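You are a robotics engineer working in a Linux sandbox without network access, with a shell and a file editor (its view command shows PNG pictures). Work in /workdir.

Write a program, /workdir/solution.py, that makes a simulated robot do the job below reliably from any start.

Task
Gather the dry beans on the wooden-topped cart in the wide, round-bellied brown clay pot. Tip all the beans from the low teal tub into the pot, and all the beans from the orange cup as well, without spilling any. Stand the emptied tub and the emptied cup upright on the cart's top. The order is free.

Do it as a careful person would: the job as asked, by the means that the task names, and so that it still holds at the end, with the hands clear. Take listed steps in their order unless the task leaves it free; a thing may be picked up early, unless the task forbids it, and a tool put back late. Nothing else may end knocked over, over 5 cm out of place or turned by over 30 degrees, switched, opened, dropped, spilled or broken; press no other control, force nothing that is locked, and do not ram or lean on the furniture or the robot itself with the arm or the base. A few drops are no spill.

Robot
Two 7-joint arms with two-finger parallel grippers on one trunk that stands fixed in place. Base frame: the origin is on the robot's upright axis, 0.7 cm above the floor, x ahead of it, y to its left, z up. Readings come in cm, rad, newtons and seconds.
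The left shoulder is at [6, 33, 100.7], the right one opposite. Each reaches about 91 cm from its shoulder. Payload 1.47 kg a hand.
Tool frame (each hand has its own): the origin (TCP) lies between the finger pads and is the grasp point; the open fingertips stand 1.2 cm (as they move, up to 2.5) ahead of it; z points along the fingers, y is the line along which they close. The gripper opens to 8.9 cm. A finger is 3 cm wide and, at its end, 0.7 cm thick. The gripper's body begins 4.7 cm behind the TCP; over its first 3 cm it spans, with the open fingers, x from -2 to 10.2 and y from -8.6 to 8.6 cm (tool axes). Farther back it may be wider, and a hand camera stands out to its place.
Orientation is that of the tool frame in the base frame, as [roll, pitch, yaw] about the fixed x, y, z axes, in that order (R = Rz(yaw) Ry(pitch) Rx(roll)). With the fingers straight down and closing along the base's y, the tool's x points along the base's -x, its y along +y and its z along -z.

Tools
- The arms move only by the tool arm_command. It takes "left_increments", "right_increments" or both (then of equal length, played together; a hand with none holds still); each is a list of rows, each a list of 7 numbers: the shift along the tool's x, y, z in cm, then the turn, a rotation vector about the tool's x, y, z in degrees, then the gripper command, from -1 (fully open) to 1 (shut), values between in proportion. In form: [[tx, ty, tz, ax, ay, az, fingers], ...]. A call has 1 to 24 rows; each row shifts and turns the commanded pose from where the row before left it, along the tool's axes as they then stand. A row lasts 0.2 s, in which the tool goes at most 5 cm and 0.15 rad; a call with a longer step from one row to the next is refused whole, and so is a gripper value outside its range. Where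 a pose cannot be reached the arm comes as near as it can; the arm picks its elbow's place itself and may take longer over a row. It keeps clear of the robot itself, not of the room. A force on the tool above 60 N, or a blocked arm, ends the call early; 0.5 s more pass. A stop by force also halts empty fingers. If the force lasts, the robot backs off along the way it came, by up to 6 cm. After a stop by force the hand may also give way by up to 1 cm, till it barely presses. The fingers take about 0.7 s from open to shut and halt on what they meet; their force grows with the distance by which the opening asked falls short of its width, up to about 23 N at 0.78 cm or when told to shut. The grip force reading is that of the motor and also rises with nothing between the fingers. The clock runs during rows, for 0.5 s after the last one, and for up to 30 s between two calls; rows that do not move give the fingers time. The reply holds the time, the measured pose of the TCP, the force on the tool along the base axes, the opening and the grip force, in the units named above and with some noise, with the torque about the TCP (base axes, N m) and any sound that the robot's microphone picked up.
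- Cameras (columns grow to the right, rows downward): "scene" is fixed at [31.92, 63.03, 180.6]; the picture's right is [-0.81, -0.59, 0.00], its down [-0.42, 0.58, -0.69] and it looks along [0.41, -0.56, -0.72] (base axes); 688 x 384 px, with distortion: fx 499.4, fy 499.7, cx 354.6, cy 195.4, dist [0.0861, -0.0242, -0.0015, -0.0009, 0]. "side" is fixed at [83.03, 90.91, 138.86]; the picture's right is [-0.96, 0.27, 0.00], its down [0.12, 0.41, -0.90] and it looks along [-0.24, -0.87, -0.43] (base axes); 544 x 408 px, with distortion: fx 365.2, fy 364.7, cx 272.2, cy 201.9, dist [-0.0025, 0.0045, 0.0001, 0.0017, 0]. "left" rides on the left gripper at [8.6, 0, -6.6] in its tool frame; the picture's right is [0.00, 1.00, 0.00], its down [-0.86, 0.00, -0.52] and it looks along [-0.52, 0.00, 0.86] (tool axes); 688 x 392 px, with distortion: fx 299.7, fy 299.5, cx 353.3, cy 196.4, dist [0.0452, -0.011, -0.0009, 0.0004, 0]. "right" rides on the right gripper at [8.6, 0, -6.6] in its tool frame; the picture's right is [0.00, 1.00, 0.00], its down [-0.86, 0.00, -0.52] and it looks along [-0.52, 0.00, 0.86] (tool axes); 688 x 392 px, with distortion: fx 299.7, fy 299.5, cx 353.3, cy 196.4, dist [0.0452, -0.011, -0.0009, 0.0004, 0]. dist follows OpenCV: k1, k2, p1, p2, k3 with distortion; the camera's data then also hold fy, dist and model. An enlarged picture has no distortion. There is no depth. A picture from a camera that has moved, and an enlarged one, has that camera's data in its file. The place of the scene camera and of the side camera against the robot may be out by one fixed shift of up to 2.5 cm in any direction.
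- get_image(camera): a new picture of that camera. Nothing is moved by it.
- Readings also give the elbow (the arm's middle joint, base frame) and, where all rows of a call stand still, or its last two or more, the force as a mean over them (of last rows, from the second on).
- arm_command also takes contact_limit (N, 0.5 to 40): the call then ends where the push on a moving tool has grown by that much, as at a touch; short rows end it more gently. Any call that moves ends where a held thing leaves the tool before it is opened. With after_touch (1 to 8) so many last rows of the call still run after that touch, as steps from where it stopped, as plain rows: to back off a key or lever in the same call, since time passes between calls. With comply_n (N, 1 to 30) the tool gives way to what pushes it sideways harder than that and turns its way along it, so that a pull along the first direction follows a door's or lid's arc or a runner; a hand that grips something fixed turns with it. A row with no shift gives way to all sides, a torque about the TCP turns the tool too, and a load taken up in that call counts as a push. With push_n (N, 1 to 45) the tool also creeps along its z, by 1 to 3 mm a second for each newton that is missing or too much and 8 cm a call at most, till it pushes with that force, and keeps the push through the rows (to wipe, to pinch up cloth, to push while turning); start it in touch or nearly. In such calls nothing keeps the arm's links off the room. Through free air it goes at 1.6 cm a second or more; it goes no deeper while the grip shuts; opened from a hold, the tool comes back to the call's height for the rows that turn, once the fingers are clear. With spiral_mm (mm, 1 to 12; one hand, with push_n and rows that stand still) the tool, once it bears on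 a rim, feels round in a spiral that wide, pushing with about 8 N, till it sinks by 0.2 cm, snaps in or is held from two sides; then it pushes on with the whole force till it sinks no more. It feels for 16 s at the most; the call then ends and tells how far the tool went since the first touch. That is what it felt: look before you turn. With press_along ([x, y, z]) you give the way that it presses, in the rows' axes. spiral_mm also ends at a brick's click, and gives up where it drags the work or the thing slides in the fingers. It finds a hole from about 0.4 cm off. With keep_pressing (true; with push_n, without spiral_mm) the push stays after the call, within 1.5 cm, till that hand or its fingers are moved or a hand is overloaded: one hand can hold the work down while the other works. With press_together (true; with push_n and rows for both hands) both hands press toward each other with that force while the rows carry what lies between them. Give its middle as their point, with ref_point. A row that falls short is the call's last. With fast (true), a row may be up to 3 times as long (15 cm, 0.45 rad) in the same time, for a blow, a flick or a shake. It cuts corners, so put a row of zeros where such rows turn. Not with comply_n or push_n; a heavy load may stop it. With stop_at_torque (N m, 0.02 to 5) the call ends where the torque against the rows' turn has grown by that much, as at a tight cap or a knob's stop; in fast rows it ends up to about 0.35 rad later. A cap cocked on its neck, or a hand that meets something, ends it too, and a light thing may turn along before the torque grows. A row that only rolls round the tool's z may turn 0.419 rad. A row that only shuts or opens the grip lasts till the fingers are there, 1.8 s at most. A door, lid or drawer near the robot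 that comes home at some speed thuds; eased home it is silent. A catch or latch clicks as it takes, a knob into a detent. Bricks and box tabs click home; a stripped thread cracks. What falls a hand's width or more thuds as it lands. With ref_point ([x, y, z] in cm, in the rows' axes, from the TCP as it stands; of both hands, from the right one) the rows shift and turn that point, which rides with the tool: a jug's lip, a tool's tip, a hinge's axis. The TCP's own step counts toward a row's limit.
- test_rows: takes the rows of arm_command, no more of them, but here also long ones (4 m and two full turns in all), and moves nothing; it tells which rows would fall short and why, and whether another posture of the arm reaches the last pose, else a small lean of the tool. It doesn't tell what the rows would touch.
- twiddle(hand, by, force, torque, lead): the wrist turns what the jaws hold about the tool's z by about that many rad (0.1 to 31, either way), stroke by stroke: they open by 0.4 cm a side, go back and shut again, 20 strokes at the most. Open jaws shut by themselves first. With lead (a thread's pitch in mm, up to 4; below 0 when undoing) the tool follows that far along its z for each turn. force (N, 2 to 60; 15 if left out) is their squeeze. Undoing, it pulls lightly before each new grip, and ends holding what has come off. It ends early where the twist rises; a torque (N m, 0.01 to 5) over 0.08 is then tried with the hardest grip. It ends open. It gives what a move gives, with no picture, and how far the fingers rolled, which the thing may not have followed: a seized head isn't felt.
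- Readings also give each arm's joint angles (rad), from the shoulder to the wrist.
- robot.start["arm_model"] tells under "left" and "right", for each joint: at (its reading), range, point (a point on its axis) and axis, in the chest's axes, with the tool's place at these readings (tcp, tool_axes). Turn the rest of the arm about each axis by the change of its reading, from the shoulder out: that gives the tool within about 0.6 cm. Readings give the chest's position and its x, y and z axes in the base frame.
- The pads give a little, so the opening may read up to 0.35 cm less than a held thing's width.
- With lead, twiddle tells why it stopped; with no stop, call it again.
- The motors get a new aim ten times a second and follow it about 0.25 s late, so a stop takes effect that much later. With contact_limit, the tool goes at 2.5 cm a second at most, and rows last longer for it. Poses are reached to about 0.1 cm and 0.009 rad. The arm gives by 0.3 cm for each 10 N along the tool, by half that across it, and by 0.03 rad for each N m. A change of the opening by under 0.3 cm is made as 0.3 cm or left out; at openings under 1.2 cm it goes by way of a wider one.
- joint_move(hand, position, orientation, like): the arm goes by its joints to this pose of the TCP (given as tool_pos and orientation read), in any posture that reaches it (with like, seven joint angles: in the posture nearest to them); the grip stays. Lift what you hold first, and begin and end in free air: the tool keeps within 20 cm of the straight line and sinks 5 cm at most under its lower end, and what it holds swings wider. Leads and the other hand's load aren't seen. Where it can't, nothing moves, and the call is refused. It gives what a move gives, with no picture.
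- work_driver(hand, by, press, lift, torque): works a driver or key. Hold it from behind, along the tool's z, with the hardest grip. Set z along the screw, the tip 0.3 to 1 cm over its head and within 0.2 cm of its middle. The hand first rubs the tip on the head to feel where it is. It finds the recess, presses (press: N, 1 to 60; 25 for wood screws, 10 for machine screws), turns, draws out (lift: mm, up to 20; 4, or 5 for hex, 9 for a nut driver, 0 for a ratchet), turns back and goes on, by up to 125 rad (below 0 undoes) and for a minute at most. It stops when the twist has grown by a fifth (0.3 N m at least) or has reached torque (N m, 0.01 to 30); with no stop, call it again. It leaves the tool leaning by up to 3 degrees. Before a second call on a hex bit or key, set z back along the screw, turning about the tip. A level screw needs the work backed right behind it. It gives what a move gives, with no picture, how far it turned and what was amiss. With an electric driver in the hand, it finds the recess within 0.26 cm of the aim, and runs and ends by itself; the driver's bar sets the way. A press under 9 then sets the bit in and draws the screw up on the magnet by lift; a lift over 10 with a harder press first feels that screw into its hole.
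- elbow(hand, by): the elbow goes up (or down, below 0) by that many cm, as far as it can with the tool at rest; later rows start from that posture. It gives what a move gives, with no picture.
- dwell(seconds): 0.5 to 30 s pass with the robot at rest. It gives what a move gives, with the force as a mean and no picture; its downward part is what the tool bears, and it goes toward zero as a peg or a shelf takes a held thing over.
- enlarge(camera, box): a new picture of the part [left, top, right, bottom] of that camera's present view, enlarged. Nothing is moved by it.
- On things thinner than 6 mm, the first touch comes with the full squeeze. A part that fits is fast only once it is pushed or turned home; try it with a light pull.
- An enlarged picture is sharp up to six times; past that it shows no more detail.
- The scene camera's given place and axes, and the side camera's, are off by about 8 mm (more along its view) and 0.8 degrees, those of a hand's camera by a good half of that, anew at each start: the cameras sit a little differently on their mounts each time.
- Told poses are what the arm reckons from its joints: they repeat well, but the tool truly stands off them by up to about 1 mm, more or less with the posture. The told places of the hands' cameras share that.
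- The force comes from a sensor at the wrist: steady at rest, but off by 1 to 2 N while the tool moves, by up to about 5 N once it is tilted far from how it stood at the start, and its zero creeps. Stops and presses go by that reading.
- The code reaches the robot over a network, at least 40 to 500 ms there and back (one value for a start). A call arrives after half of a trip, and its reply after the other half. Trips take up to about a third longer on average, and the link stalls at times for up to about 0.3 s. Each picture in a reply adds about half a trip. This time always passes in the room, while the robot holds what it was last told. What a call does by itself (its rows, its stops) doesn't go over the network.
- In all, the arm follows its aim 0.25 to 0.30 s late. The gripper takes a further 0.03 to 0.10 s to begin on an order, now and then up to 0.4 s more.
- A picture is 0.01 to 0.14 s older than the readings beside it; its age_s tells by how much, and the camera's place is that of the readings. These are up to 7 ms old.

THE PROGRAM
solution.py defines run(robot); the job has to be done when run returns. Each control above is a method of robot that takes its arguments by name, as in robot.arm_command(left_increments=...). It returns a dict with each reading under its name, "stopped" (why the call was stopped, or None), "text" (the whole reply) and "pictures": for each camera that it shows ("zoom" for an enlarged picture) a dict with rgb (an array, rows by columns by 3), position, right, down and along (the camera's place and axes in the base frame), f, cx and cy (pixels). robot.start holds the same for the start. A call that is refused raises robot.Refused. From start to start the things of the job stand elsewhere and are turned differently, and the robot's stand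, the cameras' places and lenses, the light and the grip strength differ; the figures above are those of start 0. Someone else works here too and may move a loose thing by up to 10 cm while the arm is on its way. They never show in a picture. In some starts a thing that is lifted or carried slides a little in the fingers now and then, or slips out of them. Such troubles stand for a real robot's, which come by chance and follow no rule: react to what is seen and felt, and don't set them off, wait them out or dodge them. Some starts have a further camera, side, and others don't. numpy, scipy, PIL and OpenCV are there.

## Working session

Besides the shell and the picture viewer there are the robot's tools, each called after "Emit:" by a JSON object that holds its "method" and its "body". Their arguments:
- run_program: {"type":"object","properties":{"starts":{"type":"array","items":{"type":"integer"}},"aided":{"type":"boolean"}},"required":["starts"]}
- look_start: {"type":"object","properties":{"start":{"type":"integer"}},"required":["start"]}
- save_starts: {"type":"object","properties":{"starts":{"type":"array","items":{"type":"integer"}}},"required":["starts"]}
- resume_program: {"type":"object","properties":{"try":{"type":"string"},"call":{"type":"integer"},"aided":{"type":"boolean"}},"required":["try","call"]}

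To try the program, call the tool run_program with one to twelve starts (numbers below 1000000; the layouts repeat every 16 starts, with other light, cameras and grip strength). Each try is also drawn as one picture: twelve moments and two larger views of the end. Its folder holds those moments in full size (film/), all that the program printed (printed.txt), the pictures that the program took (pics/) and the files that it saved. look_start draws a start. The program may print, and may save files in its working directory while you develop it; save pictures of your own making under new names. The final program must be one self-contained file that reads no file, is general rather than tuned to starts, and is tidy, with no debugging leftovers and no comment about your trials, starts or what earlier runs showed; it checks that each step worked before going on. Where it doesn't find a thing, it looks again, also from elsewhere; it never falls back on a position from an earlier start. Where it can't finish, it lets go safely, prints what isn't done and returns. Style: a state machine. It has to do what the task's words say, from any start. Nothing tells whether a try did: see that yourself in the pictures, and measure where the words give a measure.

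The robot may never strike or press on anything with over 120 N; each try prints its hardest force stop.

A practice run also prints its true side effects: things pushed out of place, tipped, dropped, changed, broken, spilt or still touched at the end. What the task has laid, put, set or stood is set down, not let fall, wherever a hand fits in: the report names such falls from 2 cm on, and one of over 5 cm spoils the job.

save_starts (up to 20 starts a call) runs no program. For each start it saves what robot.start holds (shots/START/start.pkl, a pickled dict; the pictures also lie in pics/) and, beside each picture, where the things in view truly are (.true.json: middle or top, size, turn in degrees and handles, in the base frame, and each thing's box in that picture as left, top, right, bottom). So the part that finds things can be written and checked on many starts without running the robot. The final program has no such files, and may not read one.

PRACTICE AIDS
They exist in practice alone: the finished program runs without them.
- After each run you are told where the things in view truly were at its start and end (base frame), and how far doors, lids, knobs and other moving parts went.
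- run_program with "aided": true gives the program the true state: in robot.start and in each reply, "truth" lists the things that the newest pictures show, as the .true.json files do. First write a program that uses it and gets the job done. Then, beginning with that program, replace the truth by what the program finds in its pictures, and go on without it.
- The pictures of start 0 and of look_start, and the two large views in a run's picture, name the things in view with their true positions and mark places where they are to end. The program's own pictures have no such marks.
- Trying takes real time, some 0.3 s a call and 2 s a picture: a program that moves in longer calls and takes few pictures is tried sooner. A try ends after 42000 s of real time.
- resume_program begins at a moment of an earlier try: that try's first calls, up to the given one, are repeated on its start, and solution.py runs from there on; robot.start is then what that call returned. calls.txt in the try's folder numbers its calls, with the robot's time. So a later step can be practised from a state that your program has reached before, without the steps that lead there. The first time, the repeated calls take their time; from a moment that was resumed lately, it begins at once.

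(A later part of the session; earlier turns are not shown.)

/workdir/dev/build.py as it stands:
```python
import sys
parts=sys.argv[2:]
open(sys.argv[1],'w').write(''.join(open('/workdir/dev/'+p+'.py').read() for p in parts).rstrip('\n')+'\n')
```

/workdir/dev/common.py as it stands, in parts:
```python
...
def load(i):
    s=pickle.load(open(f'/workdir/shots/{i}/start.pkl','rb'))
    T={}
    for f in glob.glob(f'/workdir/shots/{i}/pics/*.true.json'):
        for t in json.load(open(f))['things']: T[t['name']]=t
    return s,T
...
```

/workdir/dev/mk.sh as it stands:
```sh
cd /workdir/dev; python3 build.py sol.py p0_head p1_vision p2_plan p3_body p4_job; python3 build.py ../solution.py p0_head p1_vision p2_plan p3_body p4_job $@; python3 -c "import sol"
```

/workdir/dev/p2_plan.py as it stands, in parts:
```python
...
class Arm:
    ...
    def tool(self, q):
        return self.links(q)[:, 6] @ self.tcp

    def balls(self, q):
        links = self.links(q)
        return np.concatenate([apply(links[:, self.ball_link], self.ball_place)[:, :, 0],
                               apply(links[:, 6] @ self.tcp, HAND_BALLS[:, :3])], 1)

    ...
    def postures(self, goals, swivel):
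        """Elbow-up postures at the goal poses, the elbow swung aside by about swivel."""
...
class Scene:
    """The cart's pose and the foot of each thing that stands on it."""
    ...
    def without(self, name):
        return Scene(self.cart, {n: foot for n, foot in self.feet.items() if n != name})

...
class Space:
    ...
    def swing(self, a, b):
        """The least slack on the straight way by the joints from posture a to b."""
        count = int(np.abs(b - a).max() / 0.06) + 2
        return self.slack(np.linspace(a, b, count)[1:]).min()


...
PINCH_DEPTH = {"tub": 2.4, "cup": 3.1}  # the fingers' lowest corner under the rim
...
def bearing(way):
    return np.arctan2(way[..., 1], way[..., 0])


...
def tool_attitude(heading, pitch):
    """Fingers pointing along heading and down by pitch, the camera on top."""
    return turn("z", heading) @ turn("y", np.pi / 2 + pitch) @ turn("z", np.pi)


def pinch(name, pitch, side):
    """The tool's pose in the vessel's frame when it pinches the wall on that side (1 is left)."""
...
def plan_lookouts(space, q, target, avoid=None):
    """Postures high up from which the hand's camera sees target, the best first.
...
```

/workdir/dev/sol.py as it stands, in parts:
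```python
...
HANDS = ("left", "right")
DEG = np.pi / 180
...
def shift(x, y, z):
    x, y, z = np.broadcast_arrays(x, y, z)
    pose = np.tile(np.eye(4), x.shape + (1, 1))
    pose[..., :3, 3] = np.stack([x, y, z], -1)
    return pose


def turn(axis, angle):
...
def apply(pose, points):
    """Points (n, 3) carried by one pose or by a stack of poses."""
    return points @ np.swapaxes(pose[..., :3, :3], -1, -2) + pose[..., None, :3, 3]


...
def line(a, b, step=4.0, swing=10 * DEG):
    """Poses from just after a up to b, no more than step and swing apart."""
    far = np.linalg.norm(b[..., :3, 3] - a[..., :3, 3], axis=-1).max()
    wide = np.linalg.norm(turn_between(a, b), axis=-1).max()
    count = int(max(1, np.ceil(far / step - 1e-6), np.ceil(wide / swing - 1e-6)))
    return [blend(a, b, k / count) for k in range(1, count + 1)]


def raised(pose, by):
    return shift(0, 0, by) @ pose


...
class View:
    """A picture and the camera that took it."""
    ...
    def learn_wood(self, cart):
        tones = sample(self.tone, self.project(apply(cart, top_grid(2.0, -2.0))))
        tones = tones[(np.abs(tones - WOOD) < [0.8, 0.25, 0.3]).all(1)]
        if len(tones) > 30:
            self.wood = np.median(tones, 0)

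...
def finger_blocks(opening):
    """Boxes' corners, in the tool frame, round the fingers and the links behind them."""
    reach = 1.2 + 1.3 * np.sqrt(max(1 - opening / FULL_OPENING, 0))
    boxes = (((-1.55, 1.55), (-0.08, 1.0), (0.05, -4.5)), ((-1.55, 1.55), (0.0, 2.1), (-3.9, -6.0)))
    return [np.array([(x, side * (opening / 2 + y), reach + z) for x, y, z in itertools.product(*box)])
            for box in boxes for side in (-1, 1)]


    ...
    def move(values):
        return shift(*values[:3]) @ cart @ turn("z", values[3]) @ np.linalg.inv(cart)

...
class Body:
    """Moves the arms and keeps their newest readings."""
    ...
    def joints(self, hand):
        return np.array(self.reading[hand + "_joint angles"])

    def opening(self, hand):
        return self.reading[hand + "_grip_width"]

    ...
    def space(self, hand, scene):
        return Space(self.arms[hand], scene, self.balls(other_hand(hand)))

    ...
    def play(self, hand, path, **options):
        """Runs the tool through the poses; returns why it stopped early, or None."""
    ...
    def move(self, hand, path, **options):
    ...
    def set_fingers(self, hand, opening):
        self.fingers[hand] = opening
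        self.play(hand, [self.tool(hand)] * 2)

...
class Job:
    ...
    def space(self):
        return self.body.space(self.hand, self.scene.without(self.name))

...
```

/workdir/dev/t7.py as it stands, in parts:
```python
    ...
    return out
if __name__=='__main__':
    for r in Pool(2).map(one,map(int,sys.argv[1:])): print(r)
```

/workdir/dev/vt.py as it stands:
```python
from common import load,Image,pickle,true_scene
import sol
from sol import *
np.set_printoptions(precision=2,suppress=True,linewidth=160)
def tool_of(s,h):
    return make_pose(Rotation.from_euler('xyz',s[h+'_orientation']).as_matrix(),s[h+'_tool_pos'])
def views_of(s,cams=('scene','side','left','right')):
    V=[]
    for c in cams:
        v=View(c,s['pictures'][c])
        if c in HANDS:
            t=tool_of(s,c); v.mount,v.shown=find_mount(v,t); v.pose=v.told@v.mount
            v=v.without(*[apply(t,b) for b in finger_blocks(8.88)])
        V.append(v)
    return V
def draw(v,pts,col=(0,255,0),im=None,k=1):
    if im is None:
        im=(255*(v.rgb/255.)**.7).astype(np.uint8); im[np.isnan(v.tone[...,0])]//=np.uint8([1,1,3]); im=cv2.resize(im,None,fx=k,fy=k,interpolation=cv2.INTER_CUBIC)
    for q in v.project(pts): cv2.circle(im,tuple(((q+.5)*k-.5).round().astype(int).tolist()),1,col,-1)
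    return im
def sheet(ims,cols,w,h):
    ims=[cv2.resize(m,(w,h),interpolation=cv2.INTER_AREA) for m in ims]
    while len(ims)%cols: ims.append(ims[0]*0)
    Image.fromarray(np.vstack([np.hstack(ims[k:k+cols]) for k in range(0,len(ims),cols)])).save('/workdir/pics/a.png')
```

```bash
cd /workdir/runs/010_start7; head -90 log.txt | cut -c1-150
```

```text
SURVEY None 0
  mount [-0.63 -0.16  0.09] 0.97
  mount [ 0.29  0.12 -0.32] 0.92
  cart [82.81 -2.68 85.04] 0.72
  look pot[-0.13  0.47 -0.66] tub[ 0.04  0.13 -0.65] cup[ 0.24  0.53 -0.63] bottle[ 73.3 -40.2  85. ] 
CHOOSE None 0
  plan cup right pitch 45.0 score 4.1 6s
APPROACH cup 0
  look pot[ 0.17 -0.26 -0.66] tub[-0.32  0.12 -0.65] cup[ 0.08 -0.12 -0.63] bottle[ 72.8 -40.5  85. ] 
  fit cup d [0.08 0.11 0.5 ] err [ 0.16 -0.01 -0.14] shown 0.59
  look pot[ 0.12  0.08 -0.16] tub[-0.37  0.46 -0.15] cup[ 0.05 -0.08 -0.14] bottle[ 72.8 -40.1  85.5] 
PINCH cup 21
  fit cup d [0.02 0.05 0.33] err [ 0.08 -0.03  0.19] shown 0.66
  fit cup d [ 0.23 -0.07 -0.13] err [ 0.1  -0.    0.06] shown 0.52
  hold w 1.22 firm 0.94
LIFT cup 31
CARRY cup 35
  fit cup d [-0.   -0.02 -0.  ] err [ 0.08 -0.05 -0.03] shown 0.51
  hold w 1.22 firm 0.94
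  look pot[-0.2   0.24  0.17] tub[-0.44  0.63  0.18] bottle[ 72.8 -39.9  85.9] 
  pour [30. 70.] 0.0
CARRY cup 40
  fit cup d [ 0.23  0.52 -0.4 ] err [-0.17  0.11 -0.16] shown 0.55
  hold w 0.97 firm 0.8
  look pot[-0.01  0.07  0.17] tub[0.19 0.09 0.18] bottle[-0.15  0.04  0.17] 
  pour [30. 70.] 0.0
TIP cup 40
  fit cup d [ 0.04  0.23 -0.19] err [-0.27  0.18 -0.26] shown 0.57
  hold w 0.94 firm 0.73
  beans [1.29 0.52]
CARRY cup 56
  fit cup d [ 0.02 -0.01 -0.02] err [-0.25  0.17 -0.27] shown 0.58
  hold w 0.94 firm 0.73
  look pot[0.01 0.09 0.17] tub[0.19 0.13 0.18] bottle[-0.15  0.14  0.17] 
  pour [30. 70.] 0.0
TIP cup 56
  fit cup d [ 0.2   0.45 -0.52] err [-0.51  0.15 -0.74] shown 0.65
  hold w 0.86 firm 0.54
  beans [1.16 0.61]
GO_BACK cup 78
  fit cup d [ 0.   -0.   -0.01] err [-0.61  0.15 -0.75] shown 0.67
  hold w 0.86 firm 0.54
  look pot[0.01 0.06 0.17] tub[0.2  0.12 0.18] bottle[-0.13  0.01  0.17] 
GO_BACK cup 83
  fit cup d [ 0.12 -0.16  0.08] err [-0.44  0.09 -0.81] shown 0.49
  hold w 0.83 firm 0.57
  look pot[-0.24  0.45  0.17] tub[-0.37  0.61  0.18] bottle[-0.11  0.36  0.17] 
SET_DOWN cup 83
  stop stopped in row 9 (right hand): the force on the tool changed by as much as was asked; the 
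  stood 0.74 from home [2. 0.]
RELEASE cup 93
  look pot[-0.11  0.41  0.17] tub[-0.35  0.71  0.18] cup[ 0.07 -0.05  0.19] bottle[-0.13  0.81  0.17] 
  fit cup d [ 0.12  0.06 -0.15] err [0.19 0.01 0.04] shown 0.96
  beans [0.69 1.  ]
CHOOSE cup 99
  plan cup right pitch 37.0 score 3.9 5s
APPROACH cup 99
  look pot[-0.49  0.59  0.02] tub[-0.37  0.53  0.03] cup[ 0.07 -0.04  0.04] bottle[0.02 0.45 0.02] 
  fit cup d [0.09 0.09 0.25] err [0.16 0.05 0.29] shown 0.56
  look pot[-0.58  0.7   0.26] tub[-0.4   0.94  0.27] cup[ 0.05 -0.01  0.29] bottle[0.04 0.58 0.26] 
PINCH cup 110
  fit cup d [ 0.03  0.   -0.2 ] err [ 0.08 -0.01  0.08] shown 0.6
  fit cup d [-0.07  0.27 -0.7 ] err [-0.18  0.46 -0.62] shown 0.53
  hold w 1.3 firm 0.71
LIFT cup 120
CARRY cup 124
  fit cup d [-0.    0.03  0.06] err [-0.12  0.43 -0.65] shown 0.58
  hold w 1.3 firm 0.73
  look pot[-0.63  0.44  0.06] tub[-0.38  0.55  0.07] bottle[0.05 0.44 0.06] 
  pour [30. 70.] 0.0
CARRY cup 129
  fit cup d [ 0.2  -0.02  0.21] err [ 0.12  0.35 -0.42] shown 0.57
  hold w 1.3 firm 0.82
  look pot[0.02 0.14 0.06] tub[0.24 0.13 0.07] bottle[-0.18 -0.03  0.06] 
  pour [30. 70.] 0.0
TIP cup 129
  fit cup d [0.05 0.26 0.23] err [ 0.11 -0.42  0.16] shown 0.52
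  hold w 0.68 firm 0.91
  beans [0.   0.46]
GO_BACK cup 150
  fit cup d [-0.    0.01 -0.01] err [ 0.11 -0.41  0.15] shown 0.51
  hold w 0.68 firm 0.91
  look pot[-0.02  0.17  0.06] tub[0.19 0.09 0.07] bottle[-0.18 -0.01  0.06] 
GO_BACK cup 156
  fit cup d [ 0.12 -0.01 -0.53] err [-0.14 -0.22  0.16] shown 0.51
  hold w 0.65 firm 0.69
  look pot[-0.72  0.38  0.06] tub[-0.39  0.58  0.07] bottle[-0.05  0.39  0.06] 
SET_DOWN cup 156
  stop stopped in row 10 (right hand): the force on the tool changed by as much as was asked; the
  stood 0.41 from home [0. 0.]
```

```bash
cd /workdir/dev; cat > lv.py <<'E'
import sys
from vt import *
def entries(run):
    L=pickle.load(open(f'/workdir/runs/{run}/log.pkl','rb'))
    for e in L: e['picture']['rgb']=cv2.imdecode(e['picture']['rgb'],1)
    return L
def view_of(e):
    v=View(e['camera'],e['picture']); v.pose=v.told@e['offset']; r=e['reading']; c=e['camera']
    if c in HANDS: v=v.without(*[apply(tool_of(r,c),b) for b in finger_blocks(r[c+'_grip_width'])])
    if e['scene']: v.learn_wood(e['scene'][0])
    return v
if __name__=='__main__':
    L=entries(sys.argv[1]); st=sys.argv[2].split(','); lo,hi=(int(x) for x in sys.argv[3].split(':')); ims=[]
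    for k,e in enumerate(L):
        if e['state'] in st and (e['camera']==e['hand'] or 'all' in st):
            im=(255*(e['picture']['rgb']/255.)**.75).astype(np.uint8)
            if 'all' not in st: im=np.ascontiguousarray(im[92:392,130:560])
            cv2.putText(im,f"{k} {e['state']} {e['reading']['time']:.0f}",(4,18),0,.6,(255,255,0),2); ims.append(im)
    print(len(ims)); sheet(ims[lo:hi],4,400,280 if 'all' not in st else 240)
E
python3 lv.py 010_start7 pinch,tip,release 0:16; grep -E "beans|^TIP|plan|SETB|^RELEASE" ../runs/010_start7/log.txt | tr '\n' ' ' | cut -c1-1500
```

```text
35
  plan cup right pitch 45.0 score 4.1 6s TIP cup 40   beans [1.29 0.52] TIP cup 56   beans [1.16 0.61] RELEASE cup 93   beans [0.69 1.  ]   plan cup right pitch 37.0 score 3.9 5s TIP cup 129   beans [0.   0.46] RELEASE cup 166   beans [1.48 1.  ]   plan cup right pitch 45.0 score 4.1 5s TIP cup 203   beans [0.96 0.44] RELEASE cup 240   beans [3.56 1.  ]   plan cup right pitch 37.0 score 3.8 5s TIP cup 276   beans [2.82 0.39] RELEASE cup 313   beans [1.46 1.  ]   plan cup right pitch 45.0 score 4.1 5s TIP cup 352   beans [1.62 0.43] RELEASE cup 387   beans [3.42 1.  ]   plan cup right pitch 45.0 score 4.1 5s TIP cup 425   beans [1.01 0.43] RELEASE cup 460   beans [4.48 1.  ]   plan cup right pitch 37.0 score 3.9 4s   SETBACK the pinch on the cup is too shallow   plan cup right pitch 37.0 score 3.9 5s TIP cup 521   beans [2.39 0.35] RELEASE cup 557   beans [1.71 1.  ]   plan tub right pitch 45.0 score 1.4 1s TIP tub 588   beans [0.   0.71] RELEASE tub 618   beans [0.   0.99] 
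```

View /workdir/pics/a.png

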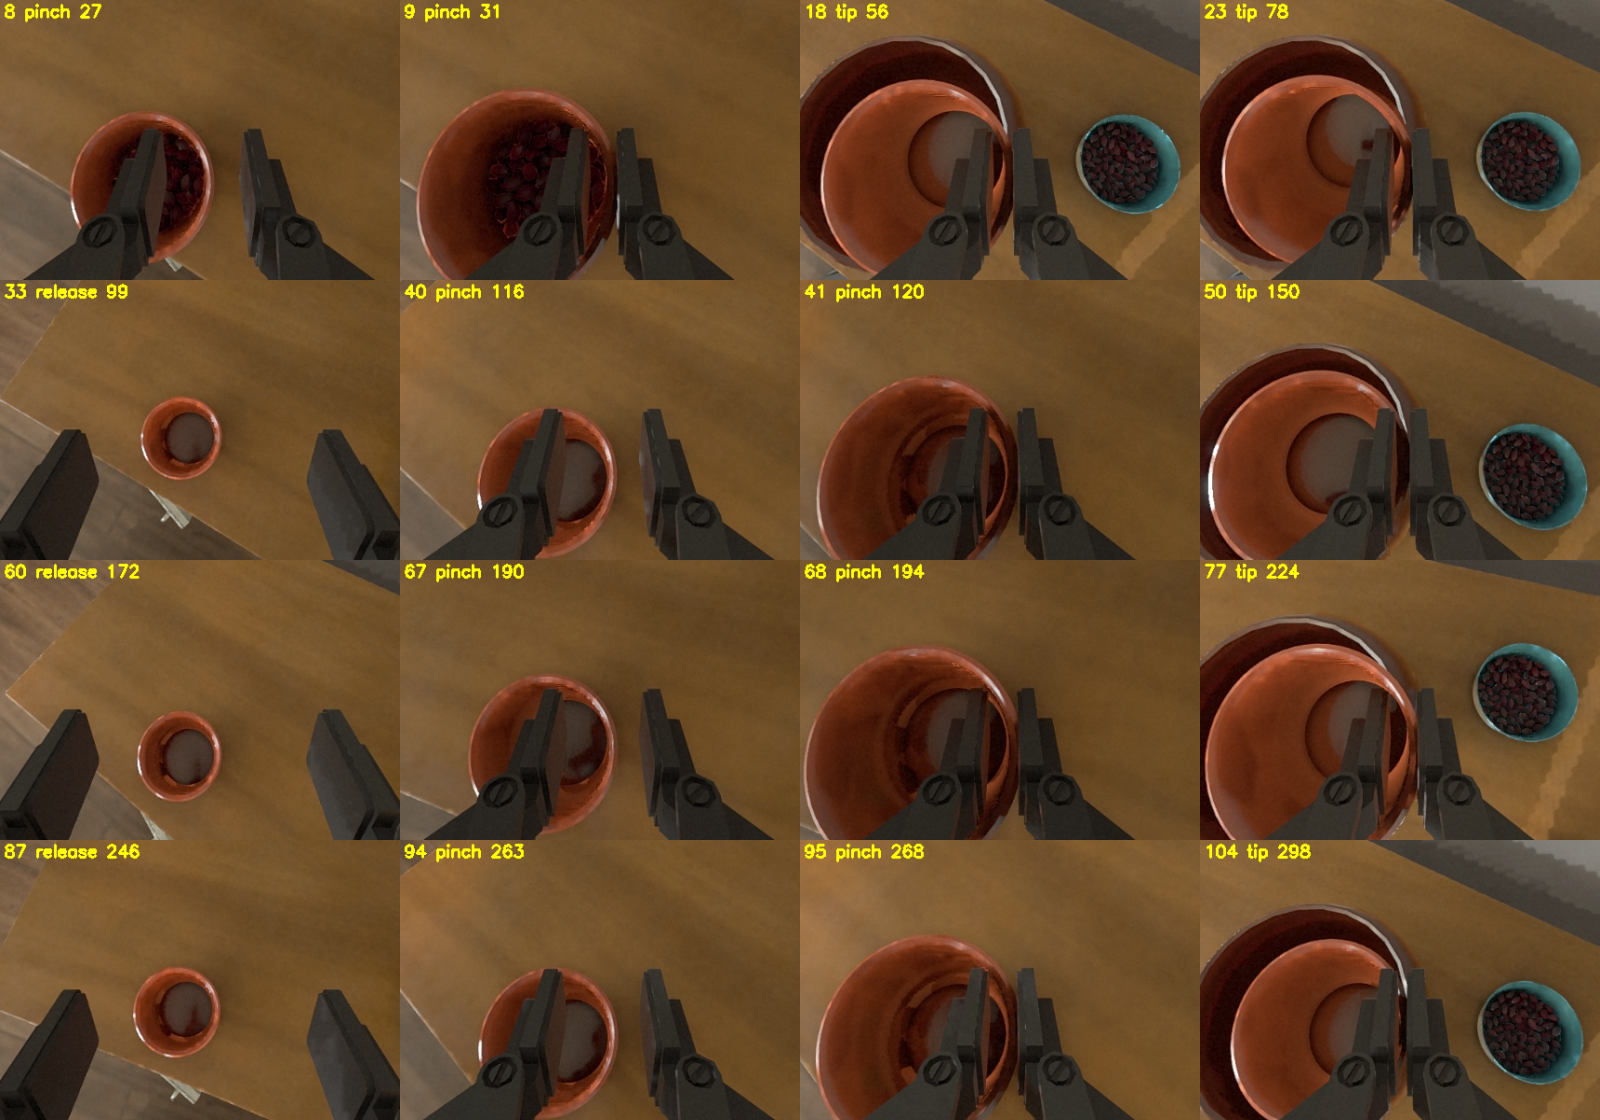

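```bash
cd /workdir/dev; cat > x_grip.py <<'E'


import pickle
def across(p,d,b):
    return shift(b,0,7.05-d)@tool_attitude(0,p)
def run(robot):
    np.set_printoptions(precision=2,suppress=True,linewidth=200); out=[]; LOG=[]
    B=Body(robot); T={t['name']:t for t in robot.start['truth']}
    t=T['white cart top']; cart=shift(*t['top'])@turn('z',np.radians(t['yaw'])); top=t['top'][2]
    N={'pot':'clay pot','tub':'small tub','cup':'bean cup'}
    sc=Scene(cart,{n:np.array([*T[k]['centre'][:2],top]) for n,k in N.items()}); h='left'; foot=sc.feet['cup']
    B.swing(B.space('right',sc),plan_lookouts(B.space('right',sc),B.joints('right'),sc.feet['tub'],B.arms[h].balls(B.arms[h].postures((shift(*foot+[0,0,15])@tool_attitude(0,.7))[None],0.)[0]))[:4])
    hd=bearing(foot-B.arms[h].shoulder)
    def truth():
        r=robot.get_image(camera=h); LOG.append(r['pictures'][h]['rgb']); return [t for t in r['truth'] if t['name']=='bean cup'][0]
    first=True
    for kind,p,d in [('pinch',37,2.07),('across',37,2.0),('pinch',45,3.1),('pinch',37,1.6),('across',45,2.0),('pinch',45,2.0),('pinch',37,2.07),('across',30,1.7)]:
        PINCH_DEPTH['cup']=d; hold=pinch('cup',p*DEG,1) if kind=='pinch' else across(p*DEG,d,-.2); op=3.4 if kind=='pinch' else 8.9
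        down=shift(*foot)@turn('z',hd)@hold; B.set_fingers(h,op)
        if first: B.swing(B.space(h,sc),B.arms[h].postures(raised(down,10)[None],0.)[0]); first=False
        B.move(h,[raised(down,10),raised(down,5)]); s=B.play(h,[down],contact_limit=4); B.set_fingers(h,0)
        def rel():
            t=truth(); return (apply(np.linalg.inv(B.tool(h)@np.linalg.inv(hold)),np.array([t['centre']]))[0]-[0,0,3.52]).round(1).tolist(),t['tilt']
        line_=f"{kind} {p} {d} t{B.reading['time']:.0f} {'TOUCH' if s else ''} F{B.reading[h+'_finger_force']} {rel()} w {B.opening(h)}"
        s=B.play(h,line(down,raised(down,4),1)); line_+=f" |{B.opening(h)}"
        if s: line_+=' LOST'
        else:
            for k in range(10):
                s=B.play(h,line(B.tool(h),shift(-5*(k%2==0),0,6)@down,1.3)); line_+=f" {B.opening(h)}"
                if s: line_+=' LOST'; break
            line_+=f" {rel()}"
            if not s: B.play(h,[raised(down,2.5)]); B.play(h,line(B.tool(h),raised(down,-1),.3),contact_limit=3)
        B.set_fingers(h,op); B.move(h,[raised(B.tool(h),10)]); t=truth(); foot=np.r_[t['centre'][:2],top]; out.append(line_)
        if t['tilt']>5: break
    open('log.txt','w').write('\n'.join(out)+'\n'); pickle.dump(LOG,open('log.pkl','wb'))
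E
sh mk.sh x_grip
```

```text
(no output)
```

Emit:
{"method": "run_program", "body": {"starts": [7,8,40], "aided": true}}

```text
start 7: the program ran to its end; ended at 243 s after 172 calls; force stops 0; side effects: none; picture: runs/011_start7/film.png
truly, at the start (base frame, cm): bean cup middle [68.2, 19.1, 89.2], turned 10.0 degrees; clay pot middle [79.9, -13.9, 92.2], turned -97.0 degrees; white cart top top [83.0, -3.2, 85.7], turned -91.0 degrees; small tub middle [88.9, -32.5, 87.8], turned -179.0 degrees; clip magnet middle [18.5, -55.7, 141.0], turned 179.0 degrees; round magnet middle [11.5, -55.7, 137.5], turned 179.0 degrees
truly, at the end (base frame, cm): bean cup middle [63.8, 21.6, 89.2], turned 13.0 degrees; clay pot middle [79.9, -13.9, 92.2], turned -97.0 degrees; white cart top top [83.0, -3.2, 85.7], turned -91.0 degrees; small tub middle [88.9, -32.5, 87.8], turned -179.0 degrees; white cart drawer middle [77.2, 13.0, 72.6], slid to 0.0 (shut 0.0, open 26.5); baby lotion bottle middle [72.8, -40.4, 94.7], turned -121.0 degrees; clip magnet middle [18.5, -55.7, 141.0], turned 179.0 degrees; card magnet middle [25.5, -56.5, 150.0], turned 179.0 degrees
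truly, parts that move: white cart drawer slides from 0 (shut) to 265 (open) mm: 0 at the start, 0 to 0 on the way, 0 at the end

start 8: the program ran to its end; ended at 277 s after 167 calls; force stops 0; side effects: none; picture: runs/011_start8/film.png
truly, at the start (base frame, cm): bean cup middle [87.8, 27.5, 90.1], turned -13.0 degrees; clay pot middle [68.6, 3.2, 93.1], turned -73.0 degrees; white cart top top [76.7, -13.6, 86.6], turned -84.0 degrees; small tub middle [92.1, -35.0, 88.7], turned 116.0 degrees
truly, at the end (base frame, cm): bean cup middle [90.2, 28.2, 90.1], turned -23.0 degrees; clay pot middle [68.6, 3.2, 93.1], turned -73.0 degrees; white cart top top [76.7, -13.6, 86.6], turned -84.0 degrees; small tub middle [92.1, -35.0, 88.7], turned 116.0 degrees; card magnet middle [26.2, -73.5, 150.9], turned -174.0 degrees
truly, parts that move: white cart drawer slides from 0 (shut) to 265 (open) mm: 0 at the start, 0 to 0 on the way, 0 at the end

start 40: the program ran to its end; ended at 235 s after 169 calls; force stops 0; side effects: none; picture: runs/011_start40/film.png
truly, at the start (base frame, cm): bean cup middle [87.8, 27.5, 90.1], turned -13.0 degrees; clay pot middle [68.6, 3.2, 93.1], turned -73.0 degrees; white cart top top [76.7, -13.6, 86.6], turned -84.0 degrees; small tub middle [92.1, -35.0, 88.7], turned 116.0 degrees
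truly, at the end (base frame, cm): bean cup middle [86.0, 29.0, 90.1], turned -3.0 degrees; clay pot middle [68.6, 3.2, 93.1], turned -73.0 degrees; white cart top top [76.7, -13.6, 86.6], turned -84.0 degrees; small tub middle [92.1, -35.0, 88.7], turned 116.0 degrees; white cart drawer middle [69.0, 1.7, 73.5], slid to 0.0 (shut 0.0, open 26.5)
truly, parts that move: white cart drawer slides from 0 (shut) to 265 (open) mm: 0 at the start, 0 to 0 on the way, 0 at the end
```

```bash
cd /workdir/runs; for d in $(ls -d 01[1-9]*); do echo $d; cat $d/log.txt; done
```

```text
011_start40
pinch 37 2.07 t15  F27.8 ([0.0, 0.1, 0.1], 0) w 0.99 |0.99 0.99 0.99 0.99 0.72 0.72 0.72 0.72 0.72 0.72 0.72 ([0.1, -0.1, -0.5], 1)
across 37 2.0 t47  F28.1 ([0.0, -0.0, 0.1], 0) w 7.8 |7.8 7.8 7.8 7.8 7.8 7.8 7.8 7.8 7.8 7.8 7.8 ([-0.0, -0.0, 0.1], 0)
pinch 45 3.1 t76  F28.0 ([0.1, 0.2, -0.1], 0) w 1.19 |1.19 1.19 1.04 1.04 1.04 1.04 1.04 1.04 1.04 1.04 1.04 ([0.3, 0.2, -0.2], 3)
pinch 37 1.6 t106  F27.6 ([-0.1, 0.1, 0.0], 0) w 0.72 |0.72 0.0 LOST ([2.1, 2.1, -5.5], 0)
across 45 2.0 t120  F27.5 ([0.0, 0.1, -0.0], 0) w 7.77 |7.77 7.77 7.77 7.77 7.77 7.77 7.71 7.71 7.71 7.71 7.71 ([-0.4, -0.0, 0.3], 4)
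pinch 45 2.0 t149  F27.3 ([-0.1, 0.2, 0.2], 0) w 0.87 |0.87 0.87 0.87 0.87 0.87 0.87 0.87 0.87 0.87 0.87 0.87 ([-0.0, 0.2, 0.2], 0)
pinch 37 2.07 t179  F27.8 ([0.0, 0.1, 0.1], 1) w 0.96 |0.96 0.96 0.96 0.96 0.96 0.96 0.96 0.96 0.96 0.96 0.96 ([0.0, 0.2, 0.0], 1)
across 30 1.7 t211  F27.4 ([-0.1, 0.1, -0.1], 0) w 7.77 |7.77 7.77 7.77 7.77 7.77 7.77 7.77 7.77 7.77 7.71 7.71 ([-0.4, 0.1, 0.3], 2)
011_start7
pinch 37 2.07 t17  F28.2 ([0.0, 0.2, -0.1], 0) w 0.86 |0.86 0.0 LOST ([-0.1, 1.8, -6.1], 0)
across 37 2.0 t31  F27.7 ([0.1, 0.0, -0.0], 0) w 7.7 |7.7 7.7 7.7 7.7 7.7 7.7 7.7 7.7 7.7 7.7 7.7 ([0.1, 0.1, 0.0], 0)
pinch 45 3.1 t61  F28.1 ([0.2, 0.3, -0.0], 0) w 1.22 |1.22 1.22 1.22 1.22 1.22 1.22 1.22 1.19 1.19 1.19 1.19 ([0.1, 0.3, -0.0], 0)
pinch 37 1.6 t90  F27.4 ([-0.1, 0.2, 0.2], 0) w 0.76 |0.76 0.76 0.76 0.76 0.76 0.76 0.76 0.76 0.76 0.76 0.76 ([-0.0, 0.2, 0.1], 1)
across 45 2.0 t124  F27.9 ([-0.1, 0.0, -0.1], 0) w 7.7 |7.7 7.7 7.7 7.7 7.7 7.7 7.7 7.7 7.7 7.7 7.7 ([-0.0, 0.0, -0.0], 0)
pinch 45 2.0 t155  F28.1 ([-0.0, 0.2, -0.0], 0) w 0.83 |0.83 0.83 0.83 0.83 0.5 0.5 0.5 0.5 0.5 0.5 0.5 ([-0.1, 0.0, -0.7], 1)
pinch 37 2.07 t186  F27.9 ([-0.0, 0.2, -0.0], 0) w 0.86 |0.86 0.86 0.86 0.86 0.86 0.86 0.86 0.86 0.86 0.86 0.86 ([-0.0, 0.2, -0.0], 0)
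across 30 1.7 t219  F28.1 ([0.1, 0.1, -0.1], 0) w 7.78 |7.78 7.78 7.78 7.78 7.78 7.78 7.78 7.78 7.78 7.78 7.78 ([0.0, 0.0, -0.1], 0)
011_start8
pinch 37 2.07 t16  F24.0 ([0.1, 0.1, -0.1], 0) w 0.87 |0.84 0.84 0.84 0.84 0.84 0.81 0.81 0.81 0.81 0.81 0.81 ([-0.0, 0.1, -0.3], 1)
across 37 2.0 t54  F24.0 ([-0.1, 0.1, -0.1], 0) w 7.9 |7.9 7.9 7.9 7.9 7.9 7.9 7.9 7.9 7.9 7.9 7.9 ([-0.0, 0.1, 0.0], 0)
pinch 45 3.1 t90  F23.8 ([0.1, 0.3, 0.0], 0) w 1.27 |1.27 1.24 1.24 1.24 1.24 1.24 1.24 1.24 1.24 1.24 1.24 ([0.1, 0.3, 0.0], 1)
pinch 37 1.6 t125  F24.2 ([0.0, 0.2, 0.0], 0) w 0.68 |0.68 0.68 0.68 0.68 0.68 0.68 0.68 0.68 0.68 0.68 0.68 ([-0.0, 0.2, 0.1], 1)
across 45 2.0 t163  F23.6 ([0.1, 0.1, -0.0], 0) w 7.72 |7.72 7.72 7.72 7.72 7.72 7.72 7.72 7.72 7.72 7.72 7.72 ([0.0, 0.1, 0.0], 0)
pinch 45 2.0 t199  F23.7 ([-0.1, 0.2, 0.0], 0) w 0.81 |0.81 0.81 0.81 0.81 0.81 0.81 0.81 0.81 0.81 0.81 0.81 ([-0.1, 0.2, -0.0], 1)
pinch 37 2.07 t235  F24.1 ([0.1, 0.2, -0.1], 0) w 0.81 |0.81 0.81 0.81 0.81 0.81 0.81 0.56 0.4 0.4 0.4 0.4 ([0.3, 0.0, -1.2], 2)
across 30 1.7 t270  F24.0 ([0.0, 0.1, -0.0], 0) w 7.75 |4.65 LOST
```

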